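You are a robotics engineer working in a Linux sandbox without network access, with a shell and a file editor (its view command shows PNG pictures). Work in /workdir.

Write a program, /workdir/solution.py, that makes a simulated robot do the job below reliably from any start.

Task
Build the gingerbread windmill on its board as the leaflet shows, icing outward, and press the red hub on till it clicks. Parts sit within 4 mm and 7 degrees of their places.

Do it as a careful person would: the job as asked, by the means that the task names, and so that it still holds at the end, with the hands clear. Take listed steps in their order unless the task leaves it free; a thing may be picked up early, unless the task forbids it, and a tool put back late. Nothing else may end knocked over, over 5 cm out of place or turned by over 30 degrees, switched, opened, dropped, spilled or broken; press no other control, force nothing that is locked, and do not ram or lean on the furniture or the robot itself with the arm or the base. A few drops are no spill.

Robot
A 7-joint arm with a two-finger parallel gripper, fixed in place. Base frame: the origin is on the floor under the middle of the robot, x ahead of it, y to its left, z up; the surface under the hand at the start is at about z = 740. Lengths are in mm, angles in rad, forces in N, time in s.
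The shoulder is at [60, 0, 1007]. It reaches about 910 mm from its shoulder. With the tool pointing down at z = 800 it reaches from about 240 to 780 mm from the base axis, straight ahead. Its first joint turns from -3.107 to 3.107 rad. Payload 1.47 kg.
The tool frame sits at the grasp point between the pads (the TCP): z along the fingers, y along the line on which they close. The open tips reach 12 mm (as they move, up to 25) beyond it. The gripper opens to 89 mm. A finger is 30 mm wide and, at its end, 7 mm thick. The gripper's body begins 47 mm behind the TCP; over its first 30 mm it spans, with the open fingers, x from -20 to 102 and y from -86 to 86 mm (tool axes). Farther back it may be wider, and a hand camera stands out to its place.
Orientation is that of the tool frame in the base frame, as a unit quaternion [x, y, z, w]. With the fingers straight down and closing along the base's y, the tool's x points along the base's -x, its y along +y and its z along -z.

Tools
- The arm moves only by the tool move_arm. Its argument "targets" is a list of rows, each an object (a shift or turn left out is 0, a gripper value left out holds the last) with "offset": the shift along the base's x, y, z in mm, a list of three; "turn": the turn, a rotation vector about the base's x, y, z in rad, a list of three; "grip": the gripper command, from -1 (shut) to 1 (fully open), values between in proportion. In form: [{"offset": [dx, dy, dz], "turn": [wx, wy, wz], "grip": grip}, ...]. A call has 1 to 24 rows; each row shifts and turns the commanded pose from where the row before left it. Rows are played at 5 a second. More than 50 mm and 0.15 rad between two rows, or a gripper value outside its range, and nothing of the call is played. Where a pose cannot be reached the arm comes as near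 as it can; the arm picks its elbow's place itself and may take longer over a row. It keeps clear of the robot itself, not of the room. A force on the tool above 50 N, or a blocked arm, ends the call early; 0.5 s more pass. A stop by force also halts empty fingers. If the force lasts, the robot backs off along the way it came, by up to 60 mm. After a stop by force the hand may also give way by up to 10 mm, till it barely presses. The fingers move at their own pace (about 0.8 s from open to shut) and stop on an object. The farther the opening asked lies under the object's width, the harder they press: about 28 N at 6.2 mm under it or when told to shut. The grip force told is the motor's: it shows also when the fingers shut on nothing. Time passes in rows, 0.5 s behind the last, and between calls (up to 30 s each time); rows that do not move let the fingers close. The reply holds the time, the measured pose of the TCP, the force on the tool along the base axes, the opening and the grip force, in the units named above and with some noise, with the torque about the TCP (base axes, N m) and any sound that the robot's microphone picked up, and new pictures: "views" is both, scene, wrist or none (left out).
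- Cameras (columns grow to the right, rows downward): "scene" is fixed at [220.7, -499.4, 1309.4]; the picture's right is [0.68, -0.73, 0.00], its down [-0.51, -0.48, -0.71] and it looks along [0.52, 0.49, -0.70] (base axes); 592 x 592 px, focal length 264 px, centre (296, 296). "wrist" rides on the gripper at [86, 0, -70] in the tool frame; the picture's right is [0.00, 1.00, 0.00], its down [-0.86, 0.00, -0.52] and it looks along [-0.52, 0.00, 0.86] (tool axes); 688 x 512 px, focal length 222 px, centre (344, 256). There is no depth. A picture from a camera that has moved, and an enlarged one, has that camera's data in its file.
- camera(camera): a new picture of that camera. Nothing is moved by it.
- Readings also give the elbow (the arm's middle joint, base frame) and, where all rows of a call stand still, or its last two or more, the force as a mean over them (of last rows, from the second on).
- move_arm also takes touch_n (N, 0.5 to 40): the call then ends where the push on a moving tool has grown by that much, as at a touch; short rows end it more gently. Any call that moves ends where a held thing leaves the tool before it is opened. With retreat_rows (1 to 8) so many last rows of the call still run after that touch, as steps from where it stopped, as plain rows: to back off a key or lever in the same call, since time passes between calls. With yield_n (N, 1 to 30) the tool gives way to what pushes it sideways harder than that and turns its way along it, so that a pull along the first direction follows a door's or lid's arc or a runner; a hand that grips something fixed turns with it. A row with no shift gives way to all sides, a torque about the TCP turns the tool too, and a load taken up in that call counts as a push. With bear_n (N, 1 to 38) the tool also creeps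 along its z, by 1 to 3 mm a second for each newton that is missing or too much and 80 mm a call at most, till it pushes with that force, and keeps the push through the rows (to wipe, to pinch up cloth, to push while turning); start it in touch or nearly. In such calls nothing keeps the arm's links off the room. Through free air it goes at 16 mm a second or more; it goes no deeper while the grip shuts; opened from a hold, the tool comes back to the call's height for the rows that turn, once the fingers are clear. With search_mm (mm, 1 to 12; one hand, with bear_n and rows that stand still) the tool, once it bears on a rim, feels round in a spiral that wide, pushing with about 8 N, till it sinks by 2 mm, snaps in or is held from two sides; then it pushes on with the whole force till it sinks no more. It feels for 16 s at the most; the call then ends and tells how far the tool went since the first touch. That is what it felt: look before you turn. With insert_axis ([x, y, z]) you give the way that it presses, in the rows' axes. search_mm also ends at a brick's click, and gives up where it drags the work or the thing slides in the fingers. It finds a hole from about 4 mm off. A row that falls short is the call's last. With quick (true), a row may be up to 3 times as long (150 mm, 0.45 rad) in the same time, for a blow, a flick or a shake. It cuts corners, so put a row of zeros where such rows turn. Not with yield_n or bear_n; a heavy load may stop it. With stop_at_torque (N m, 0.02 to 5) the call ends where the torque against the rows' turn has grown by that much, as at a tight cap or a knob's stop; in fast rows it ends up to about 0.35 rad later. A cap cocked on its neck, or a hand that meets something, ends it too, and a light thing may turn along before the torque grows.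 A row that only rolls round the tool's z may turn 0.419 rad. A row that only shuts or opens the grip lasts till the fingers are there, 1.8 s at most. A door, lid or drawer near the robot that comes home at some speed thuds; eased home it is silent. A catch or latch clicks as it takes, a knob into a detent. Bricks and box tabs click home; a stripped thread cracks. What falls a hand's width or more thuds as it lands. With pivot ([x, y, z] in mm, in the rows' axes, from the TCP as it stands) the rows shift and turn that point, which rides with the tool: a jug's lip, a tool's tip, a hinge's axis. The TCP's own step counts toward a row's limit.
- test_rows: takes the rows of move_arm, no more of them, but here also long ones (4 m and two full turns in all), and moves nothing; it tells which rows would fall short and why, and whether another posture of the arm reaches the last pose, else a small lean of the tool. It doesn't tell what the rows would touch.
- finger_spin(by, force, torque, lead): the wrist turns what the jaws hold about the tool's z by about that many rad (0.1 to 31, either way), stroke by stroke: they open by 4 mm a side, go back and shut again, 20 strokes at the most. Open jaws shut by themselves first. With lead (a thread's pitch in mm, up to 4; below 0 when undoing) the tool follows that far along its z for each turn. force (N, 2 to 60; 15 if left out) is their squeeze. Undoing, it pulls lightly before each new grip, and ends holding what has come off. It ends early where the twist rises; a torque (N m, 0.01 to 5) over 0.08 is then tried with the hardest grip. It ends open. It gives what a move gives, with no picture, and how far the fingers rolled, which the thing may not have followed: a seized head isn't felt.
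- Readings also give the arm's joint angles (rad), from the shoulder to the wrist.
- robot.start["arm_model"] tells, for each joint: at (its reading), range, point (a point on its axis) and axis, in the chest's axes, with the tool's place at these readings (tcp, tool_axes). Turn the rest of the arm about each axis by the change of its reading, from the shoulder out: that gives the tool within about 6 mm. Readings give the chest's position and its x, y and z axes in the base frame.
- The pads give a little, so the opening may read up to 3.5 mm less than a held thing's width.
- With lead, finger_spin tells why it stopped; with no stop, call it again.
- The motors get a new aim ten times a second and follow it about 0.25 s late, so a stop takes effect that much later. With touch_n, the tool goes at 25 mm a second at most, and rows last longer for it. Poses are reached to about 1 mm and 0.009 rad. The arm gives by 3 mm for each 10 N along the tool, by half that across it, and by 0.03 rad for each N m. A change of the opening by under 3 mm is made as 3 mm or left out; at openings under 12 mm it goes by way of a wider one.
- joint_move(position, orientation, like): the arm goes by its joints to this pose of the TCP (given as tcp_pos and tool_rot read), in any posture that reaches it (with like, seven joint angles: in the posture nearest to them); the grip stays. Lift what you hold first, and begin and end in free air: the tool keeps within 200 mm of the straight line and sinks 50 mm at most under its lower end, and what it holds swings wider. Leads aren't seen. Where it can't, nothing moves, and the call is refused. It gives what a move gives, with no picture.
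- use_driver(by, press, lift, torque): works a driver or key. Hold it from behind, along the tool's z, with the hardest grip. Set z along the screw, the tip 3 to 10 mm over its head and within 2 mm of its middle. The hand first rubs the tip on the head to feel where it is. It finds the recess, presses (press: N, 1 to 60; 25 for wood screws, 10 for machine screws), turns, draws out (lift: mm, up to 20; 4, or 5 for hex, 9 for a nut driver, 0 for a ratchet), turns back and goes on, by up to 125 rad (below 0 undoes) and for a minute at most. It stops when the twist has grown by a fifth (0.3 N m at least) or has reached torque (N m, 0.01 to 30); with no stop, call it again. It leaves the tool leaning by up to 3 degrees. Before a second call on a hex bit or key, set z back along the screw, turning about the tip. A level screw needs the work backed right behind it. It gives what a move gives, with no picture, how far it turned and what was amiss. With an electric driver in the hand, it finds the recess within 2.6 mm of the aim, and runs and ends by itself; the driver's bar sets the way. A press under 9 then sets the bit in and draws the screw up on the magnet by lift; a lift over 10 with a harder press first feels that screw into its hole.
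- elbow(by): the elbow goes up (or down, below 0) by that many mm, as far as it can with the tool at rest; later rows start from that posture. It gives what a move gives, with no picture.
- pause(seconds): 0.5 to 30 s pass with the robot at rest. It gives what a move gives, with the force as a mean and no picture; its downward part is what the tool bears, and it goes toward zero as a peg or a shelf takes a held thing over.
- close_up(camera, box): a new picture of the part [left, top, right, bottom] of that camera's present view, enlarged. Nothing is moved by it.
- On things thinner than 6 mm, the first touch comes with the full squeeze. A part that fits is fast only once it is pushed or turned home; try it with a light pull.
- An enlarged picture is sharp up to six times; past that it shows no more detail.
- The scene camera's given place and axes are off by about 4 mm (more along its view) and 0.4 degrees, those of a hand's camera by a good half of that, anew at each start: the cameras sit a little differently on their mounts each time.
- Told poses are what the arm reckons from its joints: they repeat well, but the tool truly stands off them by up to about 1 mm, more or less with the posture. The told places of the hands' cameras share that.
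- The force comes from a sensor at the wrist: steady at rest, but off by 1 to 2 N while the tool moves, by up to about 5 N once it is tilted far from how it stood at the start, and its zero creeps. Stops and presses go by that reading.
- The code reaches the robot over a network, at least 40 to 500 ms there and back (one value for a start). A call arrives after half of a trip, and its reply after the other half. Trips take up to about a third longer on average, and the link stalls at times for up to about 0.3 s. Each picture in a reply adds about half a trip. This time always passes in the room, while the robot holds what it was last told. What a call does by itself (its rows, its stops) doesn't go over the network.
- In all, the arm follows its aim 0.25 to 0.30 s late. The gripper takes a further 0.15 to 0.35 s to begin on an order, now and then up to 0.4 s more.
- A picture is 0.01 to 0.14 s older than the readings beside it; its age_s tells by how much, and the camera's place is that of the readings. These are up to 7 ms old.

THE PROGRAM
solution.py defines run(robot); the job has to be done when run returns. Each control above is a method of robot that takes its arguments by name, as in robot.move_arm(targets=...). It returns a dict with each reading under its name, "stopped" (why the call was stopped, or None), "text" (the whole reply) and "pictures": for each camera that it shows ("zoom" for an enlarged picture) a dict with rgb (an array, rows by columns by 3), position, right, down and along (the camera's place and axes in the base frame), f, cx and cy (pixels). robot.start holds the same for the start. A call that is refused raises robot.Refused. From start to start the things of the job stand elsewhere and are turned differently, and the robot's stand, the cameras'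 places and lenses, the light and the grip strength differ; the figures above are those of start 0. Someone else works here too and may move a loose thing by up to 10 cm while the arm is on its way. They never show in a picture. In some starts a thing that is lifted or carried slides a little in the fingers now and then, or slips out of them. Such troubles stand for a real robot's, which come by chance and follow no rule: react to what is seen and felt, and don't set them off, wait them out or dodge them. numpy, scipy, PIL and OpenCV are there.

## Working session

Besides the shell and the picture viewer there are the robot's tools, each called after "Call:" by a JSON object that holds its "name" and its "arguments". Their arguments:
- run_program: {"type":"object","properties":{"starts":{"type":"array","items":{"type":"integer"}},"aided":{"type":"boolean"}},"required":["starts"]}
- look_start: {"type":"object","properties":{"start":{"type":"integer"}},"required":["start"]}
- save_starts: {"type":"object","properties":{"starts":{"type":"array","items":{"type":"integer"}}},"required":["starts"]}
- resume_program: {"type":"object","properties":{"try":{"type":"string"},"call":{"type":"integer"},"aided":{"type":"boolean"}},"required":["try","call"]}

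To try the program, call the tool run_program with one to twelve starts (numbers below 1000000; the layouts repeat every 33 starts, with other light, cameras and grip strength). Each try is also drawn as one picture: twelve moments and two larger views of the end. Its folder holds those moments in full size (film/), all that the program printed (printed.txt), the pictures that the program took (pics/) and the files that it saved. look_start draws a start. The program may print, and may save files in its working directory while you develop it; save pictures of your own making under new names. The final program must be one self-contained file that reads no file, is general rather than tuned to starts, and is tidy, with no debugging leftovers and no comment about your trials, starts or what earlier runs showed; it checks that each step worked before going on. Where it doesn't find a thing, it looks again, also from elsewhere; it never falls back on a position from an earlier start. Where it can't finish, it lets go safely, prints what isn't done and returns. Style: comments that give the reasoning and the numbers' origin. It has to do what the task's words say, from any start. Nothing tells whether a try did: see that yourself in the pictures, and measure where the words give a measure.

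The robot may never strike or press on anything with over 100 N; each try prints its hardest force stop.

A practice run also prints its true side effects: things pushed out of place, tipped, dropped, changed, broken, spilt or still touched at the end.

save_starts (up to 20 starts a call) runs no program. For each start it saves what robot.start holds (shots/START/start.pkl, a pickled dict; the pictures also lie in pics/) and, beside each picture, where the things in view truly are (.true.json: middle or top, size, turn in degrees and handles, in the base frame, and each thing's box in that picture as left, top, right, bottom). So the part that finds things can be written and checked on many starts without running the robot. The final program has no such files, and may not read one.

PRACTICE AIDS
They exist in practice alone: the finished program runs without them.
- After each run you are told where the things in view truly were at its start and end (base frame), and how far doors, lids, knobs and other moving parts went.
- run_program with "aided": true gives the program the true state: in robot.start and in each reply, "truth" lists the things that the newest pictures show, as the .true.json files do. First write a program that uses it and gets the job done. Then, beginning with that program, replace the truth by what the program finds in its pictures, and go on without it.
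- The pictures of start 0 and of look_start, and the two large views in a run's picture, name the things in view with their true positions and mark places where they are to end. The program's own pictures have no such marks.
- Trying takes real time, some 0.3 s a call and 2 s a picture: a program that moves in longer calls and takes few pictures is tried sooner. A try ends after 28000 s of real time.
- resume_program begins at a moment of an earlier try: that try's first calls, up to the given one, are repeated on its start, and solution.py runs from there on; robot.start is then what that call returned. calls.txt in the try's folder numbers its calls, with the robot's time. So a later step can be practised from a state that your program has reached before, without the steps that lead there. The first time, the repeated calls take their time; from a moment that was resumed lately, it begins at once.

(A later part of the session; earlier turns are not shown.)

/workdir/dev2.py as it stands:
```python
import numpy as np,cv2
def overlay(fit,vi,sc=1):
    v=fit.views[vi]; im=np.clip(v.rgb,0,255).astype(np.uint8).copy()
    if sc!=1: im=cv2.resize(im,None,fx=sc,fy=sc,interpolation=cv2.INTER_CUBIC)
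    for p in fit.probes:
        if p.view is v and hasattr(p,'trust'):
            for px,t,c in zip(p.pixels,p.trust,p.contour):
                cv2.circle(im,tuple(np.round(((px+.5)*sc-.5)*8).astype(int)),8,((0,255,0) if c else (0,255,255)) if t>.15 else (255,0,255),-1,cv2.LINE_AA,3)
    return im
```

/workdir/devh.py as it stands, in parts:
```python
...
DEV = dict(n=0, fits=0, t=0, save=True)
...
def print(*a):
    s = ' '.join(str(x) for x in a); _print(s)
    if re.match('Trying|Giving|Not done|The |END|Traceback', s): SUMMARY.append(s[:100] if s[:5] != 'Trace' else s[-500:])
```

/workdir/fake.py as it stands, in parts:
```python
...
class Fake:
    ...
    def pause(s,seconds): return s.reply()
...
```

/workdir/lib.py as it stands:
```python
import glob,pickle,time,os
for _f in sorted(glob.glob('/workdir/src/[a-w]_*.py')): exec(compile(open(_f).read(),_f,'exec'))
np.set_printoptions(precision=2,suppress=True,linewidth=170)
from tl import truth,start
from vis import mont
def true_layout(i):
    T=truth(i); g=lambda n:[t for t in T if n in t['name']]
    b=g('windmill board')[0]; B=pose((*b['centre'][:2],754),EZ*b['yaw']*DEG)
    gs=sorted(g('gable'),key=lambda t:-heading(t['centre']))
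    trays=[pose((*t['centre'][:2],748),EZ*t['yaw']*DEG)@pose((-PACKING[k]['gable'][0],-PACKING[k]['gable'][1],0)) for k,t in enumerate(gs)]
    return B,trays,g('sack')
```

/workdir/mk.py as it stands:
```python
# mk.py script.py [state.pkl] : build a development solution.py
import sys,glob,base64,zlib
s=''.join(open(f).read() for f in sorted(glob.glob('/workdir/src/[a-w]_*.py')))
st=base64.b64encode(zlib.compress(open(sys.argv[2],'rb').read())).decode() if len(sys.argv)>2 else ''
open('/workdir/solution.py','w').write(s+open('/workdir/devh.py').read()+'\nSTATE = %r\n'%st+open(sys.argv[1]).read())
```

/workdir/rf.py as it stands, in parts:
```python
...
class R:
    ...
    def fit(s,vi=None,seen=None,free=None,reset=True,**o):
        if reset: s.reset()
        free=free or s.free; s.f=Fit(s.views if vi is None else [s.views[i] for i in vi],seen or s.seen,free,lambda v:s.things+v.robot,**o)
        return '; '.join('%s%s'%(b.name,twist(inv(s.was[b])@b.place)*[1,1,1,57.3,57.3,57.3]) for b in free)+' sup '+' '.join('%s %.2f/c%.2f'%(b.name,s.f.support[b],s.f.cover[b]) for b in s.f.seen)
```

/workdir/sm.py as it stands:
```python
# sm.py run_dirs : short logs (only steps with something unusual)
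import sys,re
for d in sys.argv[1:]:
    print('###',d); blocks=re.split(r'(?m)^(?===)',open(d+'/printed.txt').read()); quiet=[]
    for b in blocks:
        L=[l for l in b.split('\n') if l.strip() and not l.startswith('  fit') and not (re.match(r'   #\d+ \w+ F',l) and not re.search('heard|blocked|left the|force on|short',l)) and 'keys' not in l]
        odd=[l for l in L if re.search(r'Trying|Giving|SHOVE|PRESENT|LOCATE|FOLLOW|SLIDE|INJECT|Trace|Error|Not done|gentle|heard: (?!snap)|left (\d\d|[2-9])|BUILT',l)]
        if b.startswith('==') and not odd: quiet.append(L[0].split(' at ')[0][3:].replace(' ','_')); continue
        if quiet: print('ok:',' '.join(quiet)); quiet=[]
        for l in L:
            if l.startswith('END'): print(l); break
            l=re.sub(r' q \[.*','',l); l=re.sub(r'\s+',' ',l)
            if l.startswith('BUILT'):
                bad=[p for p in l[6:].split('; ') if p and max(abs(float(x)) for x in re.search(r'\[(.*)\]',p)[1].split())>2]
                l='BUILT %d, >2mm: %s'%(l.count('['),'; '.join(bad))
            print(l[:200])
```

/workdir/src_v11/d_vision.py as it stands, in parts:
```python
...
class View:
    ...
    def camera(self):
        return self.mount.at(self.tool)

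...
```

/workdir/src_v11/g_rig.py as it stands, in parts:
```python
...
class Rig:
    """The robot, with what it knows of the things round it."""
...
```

```bash
cd /workdir; python3 sm.py runs/056_start109 runs/056_start114 | cut -c1-150 | grep -v "^ left\|^ take" | head -150
```

```text
### runs/056_start109
ok: wall right_wall gable front_gable axle
== sail at call 219 t 454
 put sail cost 0.08 tilt 105
Trying again: the board is not where it was
 FOLLOW board #239
 PRESENT
Trying again: the board is not where it was
 FOLLOW board #263
 PRESENT
Trying again: the board is not where it was
 FOLLOW board #287
 PRESENT
 #307 joint_move F [ 1.3 0.2 -0.5] open 6.7 stops so far: 1 | stopped: the arm was blocked; the commanded pose is now the measured one
Trying again: the arm was stopped (the arm was blocked; the commanded pose is now the measured one)
 PRESENT
Trying again: the sail may have slid in the fingers
 PRESENT
== sail at call 342 t 712
 put sail cost 0.08 tilt 105
Trying again: the board is not where it was
 FOLLOW board #362
 PRESENT
Trying again: the board is not where it was
 FOLLOW board #384
 PRESENT
Trying again: the board is not where it was
 FOLLOW board #406
 PRESENT
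Trying again: the board is not where it was
 FOLLOW board #428
 PRESENT
== sail at call 465 t 944
 put sail cost 0.08 tilt 105
Trying again: the board is not where it was
 FOLLOW board #485
 PRESENT
Trying again: the board is not where it was
 FOLLOW board #508
 PRESENT
Trying again: the board is not where it was
 FOLLOW board #532
 PRESENT
ok: hub hub roof right_roof stick fork right_fork point right_point fence
== right fence at call 932 t 1893
 put right fence cost 0.25 tilt 30
 LOCATE sack near [291. 420. 748.] #965
 found at [290. 420. 767.] y [-0.06 1. 0. ] z [ 0. -0. 1.] tray
 LOCATE sack near [407. 533. 740.] #989
 found at [413. 536. 759.] y [-0.05 1. 0. ] z [ 0. -0. 1.] None
== sack at call 1011 t 2121
 gentle 26.9 open 27.2 grip 1.4 True
 put left sack cost 1.26 tilt 40
== right sack at call 1045 t 2202
 gentle 26.9 open 26.3 grip 0.0 True
 #1059 move_arm F [ 0.1 0. -0.1] open 26.3 stops so far: 1 | stopped in row 1: the held thing left the tool; the commanded pose is now the measured on
Trying again: the sack slipped out of the fingers
 LOCATE sack near [413. 537. 761.] #1061
 found at [412. 536. 759.] y [-0.03 1. 0. ] z [ 0.01 -0. 1. ] None
== right sack at call 1084 t 2309
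 gentle 26.9 open 25.5 grip 0.5 True
 put right sack cost 2.41 tilt 20
== inspect at call 1127 t 2402
The windmill is built, and the hub has clicked.
BUILT 18, >2mm: 
END call 1141 t 2443.1
### runs/056_start114
ok: wall left_wall gable front_gable axle sail hub hub
== roof at call 341 t 579
 put right roof cost 0.35 tilt 38
Trying again: the roof is not seen where it was set down
 LOCATE roof near [516. 31. 882.] #375
 found at [516. 33. 882.] y [-0.71 -0.02 -0.7 ] z [-0.7 -0.02 0.71] board
ok: left_roof stick fork
== left fork at call 495 t 846
 put left fork cost 1.55 tilt 15
Trying again: the right roof is no longer in its place
 PRESENT
ok: inspect
== left fork at call 555 t 952
 put left fork cost 1.54 tilt 15
Trying again: the right roof is no longer in its place
 PRESENT
ok: inspect
== left fork at call 613 t 1053
 put left fork cost 1.54 tilt 15
Trying again: the right roof is no longer in its place
 PRESENT
ok: inspect left_fork point left_point fence
== left fence at call 817 t 1430
 put left fence cost 1.06 tilt 0
 LOCATE sack near [393. 426. 748.] #847
 found at [368. 382. 767.] y [-0.09 1. -0. ] z [0. 0. 1.] tray
 LOCATE sack near [347. 449. 748.] #872
Looking everything over: no sack was found
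== inspect at call 969 t 1856
 LOCATE sack near [368. 382. 748.] #981
 found at [368. 382. 767.] y [-0.06 1. -0. ] z [0. 0. 1.] tray
 LOCATE sack near [347. 449. 748.] #1002
 found at [447. 128. 789.] y [-0.06 1. 0.04] z [-0.02 -0.04 1. ] None
== sack at call 1045 t 2087
Trying again: the sack is not as it was seen
 LOCATE sack near [368. 382. 767.] #1052
 found at [368. 382. 767.] y [ 0.52 -0.86 -0. ] z [0.01 0. 1. ] tray
== sack at call 1075 t 2176
Trying again: the sack is not as it was seen
 LOCATE sack near [368. 382. 767.] #1083
 found at [368. 383. 767.] y [-0.1 1. 0. ] z [ 0. -0. 1.] tray
== sack at call 1106 t 2276
 gentle 26.9 open 26.3 grip 0.5 True
 put right sack cost 0.39 tilt 20
== left sack at call 1148 t 2357
Trying again: the sack is not as it was seen
 LOCATE sack near [446. 130. 789.] #1157
 found at [464. 155. 760.] y [-0.03 1. 0. ] z [-0.01 -0. 1. ] None
== left sack at call 1243 t 2578
Trying again: the sack is not as it was seen
 LOCATE sack near [464. 154. 760.] #1250
Looking everything over: no sack was found
== inspect at call 1355 t 2926
 LOCATE sack near [465. 154. 741.] #1367
Looking everything over: no sack was found
== inspect at call 1434 t 3188
 LOCATE sack near [465. 154. 741.] #1446
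 found at [382. 172. 760.] y [-0.07 1. 0. ] z [-0. -0. 1.] None
== left sack at call 1533 t 3455
 #1543 move_arm F [ 2. 1. -2.4] open 27.4 stopped in row 1: the held thing left the tool; the commanded pose is now the measured one
 gentle 26.9 open 29.2 grip 0.1 False
Trying again: the jaws have missed the sack
 LOCATE sack near [382. 172. 760.] #1556
 found at [382. 172. 759.] y [ 0.52 -0.85 0. ] z [-0.01 -0. 1. ] None
== left sack at call 1572 t 3523
 gentle 26.9 open 26.6 grip 0.6 True
 put left sack cost 0.44 tilt 20
Trying again: the left wall is no longer in its place
 PRESENT
ok: inspect
== left sack at call 1639 t 3649
 gentle 26.9 open 25.9 grip 0.7 True
 put left sack cost 0.44 tilt 20
Trying again: the left wall is no longer in its place
 PRESENT
ok: inspect
== left sack at call 1714 t 3787
Trying again: the sack is not as it was seen
 LOCATE sack near [468. 503. 768.] #1721
 found at [466. 502. 767.] y [-0.08 1. -0. ] z [-0.02 -0. 1. ] tray
== left sack at call 1745 t 3870
 gentle 26.9 open 26.3 grip 0.7 True
 put left sack cost 0.44 tilt 20
```

```bash
cd /workdir && ls -l --time-style=full-iso runs/056_start*/printed.txt | cut -c30-; sed -n '/== sail at call 219/,/FOLLOW/p' runs/056_start109/printed.txt | cut -c1-200 | tail -5;  grep -B7 -A1 "#307 joint" runs/056_start109/printed.txt | cut -c1-200; echo; grep -B2 "no longer in its place" runs/056_start114/printed.txt | grep fit | cut -c1-170 | head -12; grep -B1 "sack is not as it was seen" runs/056_start114/printed.txt | grep fit | cut -c1-150
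```

```text
30 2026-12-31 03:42:31.402346578 +0000 runs/056_start100/printed.txt
21 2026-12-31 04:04:22.658394503 +0000 runs/056_start109/printed.txt
89 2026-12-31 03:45:07.750352292 +0000 runs/056_start113/printed.txt
49 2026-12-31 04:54:58.842505473 +0000 runs/056_start114/printed.txt
33 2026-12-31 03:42:44.130347043 +0000 runs/056_start120/printed.txt
62 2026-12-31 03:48:48.466360359 +0000 runs/056_start129/printed.txt
 put sail cost 0.08 tilt 105 q [-0.79  0.59 -0.01  2.25  0.89  2.04  0.24]
  fit78 #239 board[0.9 0.2 0.0 0.0 0.0 0.2] | sup board 0.00/0 c0.00 gable 0.00/0 c0.00 0.1s
  fit79 #239 hold[0.5 0.1 0.8 -0.1 0.7 -0.1] | sup sail 0.84/172 c0.93 board 0.04/370 c0.71 0.3s
Trying again: the board is not where it was
 FOLLOW board #239
  fit107 #305 hold[0.0 -0.0 0.0 -0.0 0.0 0.0] | sup sail 0.81/2647 c0.86 0.3s
  fit108 #305 hold[4.8 -0.0 -7.4 -0.1 2.6 0.0] | sup sail 0.81/2647 c0.86 0.4s
  fit109 #305 hold[0.0 -0.0 -0.0 -0.0 -0.0 0.0] | sup sail 0.81/2647 c0.86 0.3s
  fit110 #305 hold[0.9 -0.0 -3.6 -0.1 2.6 0.1] | sup sail 0.50/2779 c0.77 0.4s
  fit111 #305 hold[0.0 -0.0 0.0 -0.0 0.0 0.0] | sup sail 0.50/2779 c0.77 0.3s
  fit112 #305 hold[-3.1 -0.0 0.3 -0.3 2.6 0.2] | sup sail 0.29/2861 c0.69 0.4s
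  fit113 #305 hold[0.1 -0.1 0.1 -0.2 0.0 0.2] | sup sail 0.29/2859 c0.68 0.3s
   #307 joint_move keys {'the upper arm leant on something, up to 35 N': '', 'stops so far': 1}
   #307 joint_move F [ 1.3  0.2 -0.5] open 6.7 stops so far: 1 | stopped: the arm was blocked; the commanded pose is now the measured one
Trying again: the arm was stopped (the arm was blocked; the commanded pose is now the measured one)

  fit222 #517 board[0.5 -0.5 -0.2 0.0 -0.0 -0.1] | sup board 0.72/1554 c0.95 gable 0.92/34 c0.41 0.4s
  fit223 #517 hold[-1.0 -0.0 1.9 -0.3 -0.1 -0.2] | sup fork 0.77/694 c0.80 board 0.73/3113 c0.98 1.0s
  fit270 #575 board[-0.1 -0.4 -0.3 0.0 -0.0 0.1] | sup board 0.69/1537 c0.95 gable 0.88/32 c0.48 0.4s
  fit271 #575 hold[-1.6 -0.1 1.8 -0.3 -0.2 -0.2] | sup fork 0.76/694 c0.79 board 0.71/3100 c0.98 0.9s
  fit318 #633 board[0.2 -0.3 -0.2 0.0 -0.0 -0.1] | sup board 0.65/1543 c0.94 gable 0.86/31 c0.46 0.4s
  fit319 #633 hold[-2.3 -0.0 2.3 -0.3 -0.2 -0.3] | sup fork 0.78/702 c0.79 board 0.70/3109 c0.98 1.0s
  fit2111 #1601 hold[-0.0 -0.1 0.1 0.0 -0.2 -0.0] | sup sack 0.69/153 c0.66 board 0.72/2454 c0.97 0.9s
  fit2185 #1671 hold[-3.4 -0.3 -2.2 0.0 -1.0 -0.0] | sup sack 0.20/215 c0.62 0.3s
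  fit2186 #1675 hold[-0.2 0.0 0.4 0.0 -0.2 0.0] | sup sack 0.63/152 c0.66 board 0.73/2463 c0.97 0.9s
  fit2332 #1775 hold[-2.1 -0.1 -3.6 -0.0 -1.0 -0.0] | sup sack 0.17/203 c0.61 0.3s
  fit2333 #1779 hold[-0.0 0.1 0.1 0.0 -0.1 0.0] | sup sack 0.70/150 c0.68 board 0.72/2434 c0.97 0.9s
  fit1020 #1052 sack[0.1 -0.2 0.0 0.0 0.0 0.1] | sup sack 0.46/161 c0.46 0.1s
  fit1091 #1083 sack[-0.3 -0.4 0.1 0.0 -0.0 -0.0] | sup sack 0.43/137 c0.59 0.1s
  fit1234 #1157 sack[1.6 1.7 -0.1 -0.0 0.0 0.0] | sup sack 0.12/160 c0.27 0.1s
  fit1369 #1250 sack[-0.4 -0.7 0.0 0.0 -0.0 0.0] | sup sack 0.02/160 c0.14 0.1s
  fit2250 #1721 tray[-0.6 -0.1 -0.4 -0.0 0.0 0.1] | sup tray 0.56/1101 c0.72 sack 0.39/162 c0.55 0.1s
  fit2397 #1827 tray[-0.3 0.5 -0.4 -0.0 -0.0 -0.0] | sup tray 0.50/1451 c0.91 sack 0.43/160 c0.62 0.2s
```

```bash
cd /workdir && export OMP_NUM_THREADS=1; cat > s10.py <<'E'
_read = Rig.read
def read_(s, r):
    was = getattr(s, 'q', None); _read(s, r)
    if was is not None and np.abs(was - s.q).max() > .02: print('  Q #%d' % DEV['n'], s.q, s.tool[:3, 3].round(), 'elbow', np.array(r['elbow']).round())
def script(job, whole):
    r = job.rig.robot.pause(seconds=.5); print(r['joint angles'], r['elbow'], r['tcp_pos'])
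    Image.fromarray(job.rig.robot.camera(camera='scene')['pictures']['scene']['rgb']).save('z.png')
    raise SystemError('enough')
E
python3 - <<'E'
from rf import *
from PIL import Image
for f in ('223','2111'):
    r=R('runs/056_start114/fit%s.pkl'%f); r.fit()
    print(f,' | '.join('%s %.2f/%d c%.2f'%(b.name,r.f.support[b],r.f.length[b],r.f.cover[b]) for b in r.seen if r.f.support[b]<.4))
ims=[Image.open(p) for p in ('runs/056_start109/fit079.jpg','runs/056_start114/fit223.jpg','runs/056_start114/fit2111.jpg','runs/056_start114/fit1020.jpg')]
W=Image.new('RGB',(1600,740))
for i,im in enumerate(ims): W.paste(im.resize((im.width*5//8,370)),(i%2*800,i//2*370))
W.save('m.png')
E
sed -n '303,309p' runs/056_start109/calls.txt; python3 mk.py s10.py runs/056_start109/state_219.pkl
```

```text
223 roof 0.13/111 c0.27 | axle 0.34/42 c0.43
2111 wall 0.21/30 c0.90 | roof 0.00/0 c0.00 | gable 0.32/123 c0.36 | wall 0.02/247 c0.01 | roof 0.00/7 c0.00 | fork 0.00/0 c0.00 | hub 0.00/0 c0.00 | stick 0.00/0 c0.00 | axle 0.00/0 c0.00
303 610.1 s pause
304 610.6 s camera
305 611.3 s close_up
306 618.0 s move_arm
307 620.5 s joint_move
308 627.6 s move_arm
309 630.9 s joint_move
```

View /workdir/m.png

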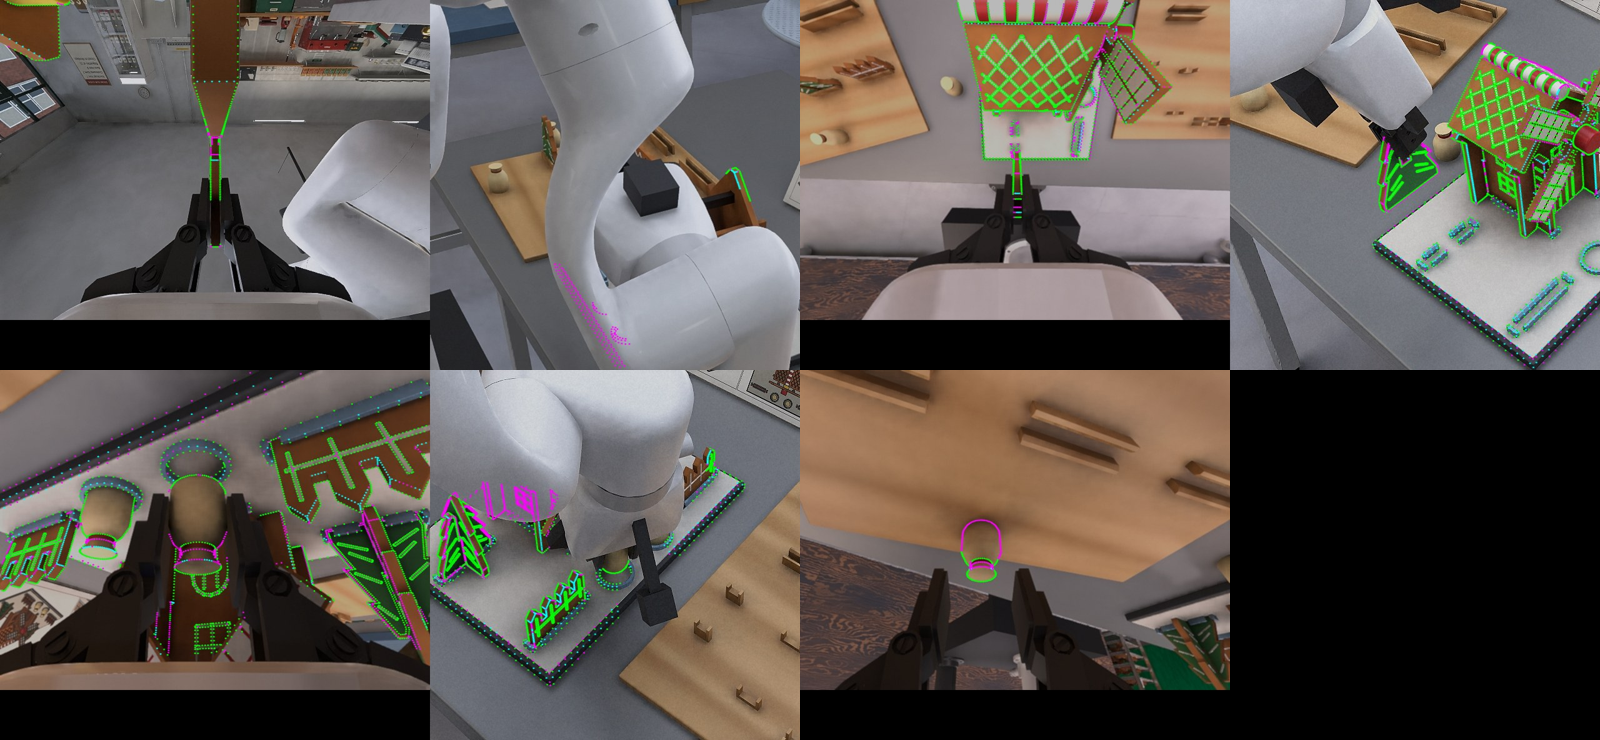

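Call:
{"name": "resume_program", "arguments": {"try": "056_start109", "call": 307}}

```text
start 109: the program ran to its end; ended at 626 s after 6 calls; force stops 0; side effects: gm sails is still touched; picture: runs/057_start109/film.png
truly, at the start (base frame, mm): iced windmill board middle [390.0, 37.0, 750.0], turned -93.0 degrees; gingerbread wall middle [471.0, 435.0, 798.0], turned -93.0 degrees; gingerbread gable middle [556.0, 444.0, 823.0], turned -93.0 degrees; gingerbread roof middle [464.0, 286.0, 785.0], turned -93.0 degrees; forked gingerbread tree middle [387.0, 464.0, 784.0], turned -93.0 degrees; pointed gingerbread tree middle [382.0, 364.0, 794.0], turned -93.0 degrees; gingerbread fence middle [378.0, 265.0, 769.0], turned -93.0 degrees; marzipan sack middle [413.0, 536.0, 759.0], turned 33.0 degrees; gingerbread wall middle [532.0, -214.0, 798.0], turned -89.0 degrees; gingerbread gable middle [536.0, -368.0, 823.0], turned -89.0 degrees; gingerbread roof middle [451.0, -370.0, 785.0], turned -89.0 degrees; forked gingerbread tree middle [447.0, -221.0, 784.0], turned -89.0 degrees; pointed gingerbread tree middle [366.0, -392.0, 794.0], turned -89.0 degrees; gingerbread fence middle [286.0, -384.0, 769.0], turned -89.0 degrees; marzipan sack middle [291.0, 421.0, 767.0], turned -156.0 degrees; gingerbread sail cross middle [549.0, 279.0, 822.0], turned -93.0 degrees
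truly, at the end (base frame, mm): iced windmill board middle [390.0, 37.0, 750.0], turned -93.0 degrees; gingerbread wall middle [423.0, 69.0, 804.0], turned 177.0 degrees; gingerbread gable middle [456.0, 34.0, 829.0], turned 87.0 degrees; gingerbread roof middle [463.0, 286.0, 785.0], turned -93.0 degrees; forked gingerbread tree middle [386.0, 464.0, 784.0], turned -93.0 degrees; marzipan sack middle [413.0, 536.0, 759.0], turned 33.0 degrees; gingerbread wall middle [419.0, 2.0, 804.0], turned -3.0 degrees; gingerbread gable middle [385.0, 38.0, 829.0], turned -93.0 degrees; gingerbread roof middle [451.0, -370.0, 785.0], turned -89.0 degrees; forked gingerbread tree middle [447.0, -220.0, 784.0], turned -89.0 degrees; pointed gingerbread tree middle [366.0, -392.0, 794.0], turned -89.0 degrees; gingerbread fence middle [286.0, -384.0, 769.0], turned -89.0 degrees; marzipan sack middle [290.0, 421.0, 767.0], turned -156.0 degrees; gingerbread sail cross middle [291.0, 47.0, 951.0], turned -82.0 degrees; liquorice axle middle [402.0, 36.0, 872.0], turned -92.0 degrees; striped ridge stick middle [333.0, -253.0, 760.0], turned -89.0 degrees
e "solution.py", line 2891, in script
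    raise SystemError('enough')
SystemError: enough

END call 225 t 623.8
```

```bash
cd /workdir && head -2 runs/057_start109/printed.txt; cp runs/057_start109/z.png m.png; sed -n '/def follow(self, goals/,$p' src/f_arm.py | tail -52
```

```text
[-0.838, 0.283, -0.108, 2.456, 0.794, 2.173, 0.286] [144.0, -101.9, 1274.0] [289.3, -17.3, 987.3]
Traceback (most recent call last):

    def dodge(self, goals, q, keep=110):
        """The same, with the elbow swung aside where it would come too near the mast."""
        plain, reached = self.follow(goals, q)
        q = plain.copy()
        for swing in (0.2, -0.2, 0.4, -0.4, 0.6, -0.6):
            close = np.flatnonzero(reached & (self.off_mast(q) < keep))
            if len(close):
                other, fine = self.follow(goals[close], plain[close] + swing * np.array([1, 0, -1, 0, -0.5, 0, 0]))
                fine &= self.off_mast(other) > keep
                q[close[fine]] = other[fine]
        return q, reached & (self.off_mast(q) > keep)

    @staticmethod
    def drawn_in(q):
        """A posture with the same bearing and roll in which the hand hangs high, 450 mm from the shoulder."""
        return np.array([q[0] + 0.5 * q[2], -0.15, 0, 1.65, 0, 1.55, q[6]])

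    def strain(self, q):
        """How awkward postures are: elbow off to the side or near the mast, arm stretched, joints near their limits."""
        near_limit = np.maximum(0.45 - np.minimum(q - self.low, self.high - q), 0)
        straight_wrist = np.maximum(0.5 - np.abs(q[:, 5] + 0.2), 0)
        return (0.5 * q[:, 2] ** 2 + 0.1 * q[:, 4] ** 2 + np.sum(near_limit ** 2 * (5, 4, 5, 10, 5, 5, 10), 1)
                + 3 * straight_wrist ** 2 + (np.maximum(135 - self.off_mast(q), 0) / 25) ** 2)

    def postures(self, goals):
        """The easiest posture for each goal, out of several beginnings, and its strain (inf: out of reach)."""
        best, strain = np.zeros((len(goals), 7)), np.full(len(goals), np.inf)
        wrist = goals[:, :3, 3] - 250 * goals[:, :3, 2] - self.shoulder
        bearing = np.arctan2(wrist[:, 1], wrist[:, 0])
        roll = (bearing - np.arctan2(goals[:, 1, 0], goals[:, 0, 0]) + np.pi) % (2 * np.pi) - np.pi
        for swing, other_way in ((0, 0), (0, 1), (0.7, 0), (-0.7, 0)):
            q = np.tile([0, 0.2, swing, 1.4, 0, 1.2, 0], (len(goals), 1))
            q[:, 0], q[:, 6] = bearing - 0.5 * swing, roll - other_way * 2 * np.pi * np.sign(roll)
            todo = np.flatnonzero((strain > 0.4) & (np.linalg.norm(wrist, axis=1) < 760))
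            if len(todo):
                q, reached = self.dodge(goals[todo], q[todo])
                own = self.strain(q)
                better = reached & (np.abs(q[:, 2]) < self.SWING) & (own < strain[todo])
                best[todo[better]], strain[todo[better]] = q[better], own[better]
        return best, strain
```

View /workdir/m.png

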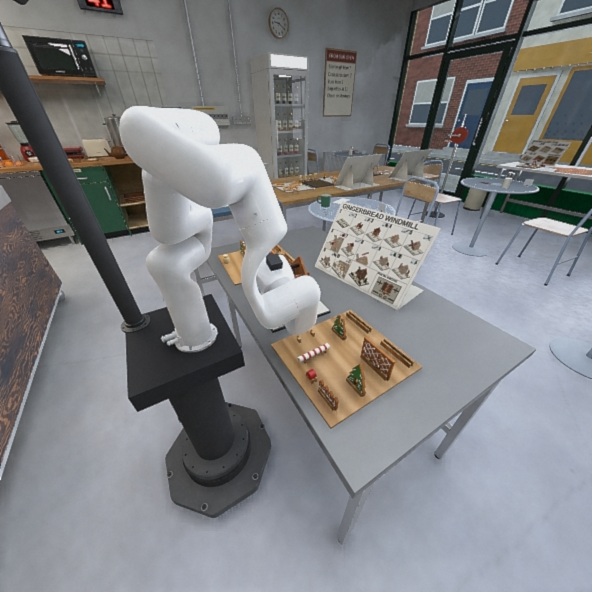

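```bash
cd /workdir; wc -l src/*.py; cat mk.py; cat ed.py; grep -n "def observe" -A95 src/l_job.py
```

```text
    85 src/a_math.py
    97 src/b_solid.py
    20 src/c_tint.py
   304 src/d_vision.py
   193 src/e_kit.py
   174 src/f_arm.py
   313 src/g_rig.py
   232 src/h_find.py
   248 src/i_grasp.py
   281 src/j_survey.py
    85 src/k_seats.py
   670 src/l_job.py
    16 src/m_run.py
  2718 total
# mk.py script.py [state.pkl] : build a development solution.py
import sys,glob,base64,zlib
s=''.join(open(f).read() for f in sorted(glob.glob('/workdir/src/[a-w]_*.py')))
st=base64.b64encode(zlib.compress(open(sys.argv[2],'rb').read())).decode() if len(sys.argv)>2 else ''
open('/workdir/solution.py','w').write(s+open('/workdir/devh.py').read()+'\nSTATE = %r\n'%st+open(sys.argv[1]).read())
def sub(f,a,b):
    f='/workdir/src/'+f if '/' not in f and f[1]=='_' else f
    s=open(f).read(); assert s.count(a)==1,(f,s.count(a),a); open(f,'w').write(s.replace(a,b))
def cut(f,a,b,new):
    "replace from the start of a up to (not including) the start of b"
    f='/workdir/src/'+f if '/' not in f and f[1]=='_' else f
    s=open(f).read(); i=s.index(a); j=len(s) if b is None else s.index(b,i+1); open(f,'w').write(s[:i]+new+s[j:])
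316:    def observe(self, seat, part, play=0.6, whole=False, bold=False):
317-        """Fit a part, held or set down, and all round its seat. Tells whether the part was made out.
318-
319-        Each camera shows the part and the seat in one picture, so the arm's own errors drop out.
320-        """
321-        rig, base = self.rig, seat.tray or self.board
322-        both = np.vstack([apply(at, part.solid.corners) for at in (part.at(rig.tool), self.seat_pose(seat))])
323-        area = np.vstack([both + way for way in np.r_[np.eye(3), -np.eye(3)] * 35])
324-        views = [rig.picture(None if whole else area), rig.picture(area, rig.scene)]
325-        if whole and not self.survey.stays(base, views[0]):
326-            raise Moved(base)
327-        others = [t for t in rig.things if t.parent is base and t is not part]
328-        free = {base: spread((1.2, 1.2, 0.7), (0.1, 0.1, 0.3)), rig.scene: spread(1, 0.05)}
329-        if not seat.tray:
330-            anchors = [self.built[a] for a in seat.anchors]
331-            free.update({t: spread((play, play, 0.2), 0.7 * play) if t in anchors else spread(0.3, 0.25) for t in others})
332-        mover = rig.hold if part is rig.held else part
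333-        before = {body: body.place for body in [mover, *free]}
334-        fit = rig.fit(views, [part, base] + others, {**free, mover: FIRM if part is rig.held else spread(1, 1)})
335-        if not seat.tray and fit.support[base] < 0.4:
336-            for body, place in before.items():
337-                body.place = place
338-            raise Moved(base)
339-        for name, other in self.built.items():
340-            if part is rig.held and other in others and fit.lacks(other) and self.missed.count(other) < 3:
341-                self.missed.append(other)
342-                raise Unseated(f"the {name} is no longer in its place")
343-        return self.cast_about(views, part, mover, before[mover], fit, bold)
344-
345-    def cast_about(self, views, part, mover, expected, fit, bold):
346-        """Try poses farther off, which have to explain clearly more of the contour than the fit at hand.
347-
348-        The icing repeats every 11 to 13 mm, so a held part is tried at every 8 mm that it may have slid down.
349-        Seen only edge-on, a part fits anywhere along the line of sight; such a pose is a reason to look
350-        again, and is believed only if `bold`.
351-        """
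352-        rig, near, best = self.rig, mover.place, mover.place
353-        doubt, guesses = spread(4, 5), [(expected, 0, 0)]
354-        if part is rig.held:
355-            origins = [expected] + [self.taken] * bool(gap(self.taken, expected)[0] > 3)
356-            doubt, guesses = SLID, [(origin, slid, 0) for slid in (0, 8, 16, 24) for origin in origins]
357-            guesses += [(self.taken, 0, swung) for swung in (20, -20, 45, -45, 70, -70)]
358-        for origin, slid, swung in guesses:
359-            if (slid and fit.support[part] > 0.85) or (swung and fit.support[part] > 0.55):
360-                break
361-            down = unit(-(rig.tool @ origin)[2, :3] * (1, 0, 1) + 1e-3 * EZ)
362-            mover.place = origin @ pose(down * slid, EY * swung * DEG)
363-            for _ in range(2):
364-                wide = rig.fit(views, [part], {mover: doubt})
365-            if wide.merit(part) > fit.merit(part) + 5 + 0.02 * fit.length[part]:
366-                fit, best = wide, mover.place
367-        found, sure = fit.support[part] > 0.45, bold or fit.spread[mover][:3].max() < 0.8
368-        mover.place = (best if sure else near) if found else expected
369-        return found and (sure or gap(near, best)[0] < 2)
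370-
371-    def present(self, seat):
372-        """Hold the part up over its seat, turned so that the scene camera sees much of it, and fit it there."""
373-        rig, part = self.rig, self.rig.held
374-        over = shifted(rig.tool, self.seat_pose(seat)[:3, 3] - part.at(rig.tool)[:3, 3])
375-        tools = np.array([shifted(over, EZ * lift + rig.inward(over) * near) @ pose(turn=over[2, :3] * turn * DEG)
376-                          for lift, near in ((70, 0), (130, 0), (200, 0), (130, 100), (200, 200))
377-                          for turn in (0, 30, -30, 60, -60, 90, -90)])
378-        q, strain = rig.arm.postures(tools)
379-        shown = np.array([rig.shown(T, p) if np.isfinite(s) and rig.free([T], 25) else 0
380-                          for T, p, s in zip(tools, q, strain)])
381-        rig.visit(tools[[k for k in np.argsort(-shown) if shown[k] > 0.6 * shown.max()]], 25)
382-        if not self.observe(seat, part, bold=True) and rig.squeeze() < 0.4:
383-            raise Dropped(f"the {rig.let_go().name} is no longer in the fingers")
384-
385-    def advance(self, goal, way, start):
386-        """Bring the held part along a way to a goal, from `start` mm before it. Tells how far it falls short.
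387-
388-        A push from above is borne by the board; one from the side tips the house at some 2 N.
389-        """
390-        rig, part = self.rig, self.rig.held
391-        touch, end = (3, -1) if way[2] > 0.5 else (1.5, 0.3)
392-        ahead = part.solid.cloud @ goal[:3, :3].T @ way
393-        tip = part.solid.cloud[ahead < ahead.min() + 1].mean(0)
394-        stages, stalled = [*np.linspace(start, 2, 2 + int(start / 20)), end], np.inf
395-        while stages:
396-            # The arm leaves small turns undone, so each stage steers the part's leading end and not the tool.
397-            miss = apply(goal, tip) + way * stages[0] - apply(part.at(rig.tool), tip)
398-            through = rig.glide((shifted(rig.tool, miss), 1.5 if stages[1:] else 0.7), touch_n=touch)
399-            left = (apply(part.at(rig.tool), tip) - apply(goal, tip)) @ way
400-            if through:
401-                stages.pop(0)
402-            elif left < 1.5 or left > stalled - 1:
403-                break
404-            else:
405-                stalled = left
406-        return left
407-
408-    def insert(self, seat, grasp, stance, wary):
409-        """One attempt at bringing the held part into a seat. Tells whether it got there."""
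410-        rig, part = self.rig, self.rig.held
411-
```

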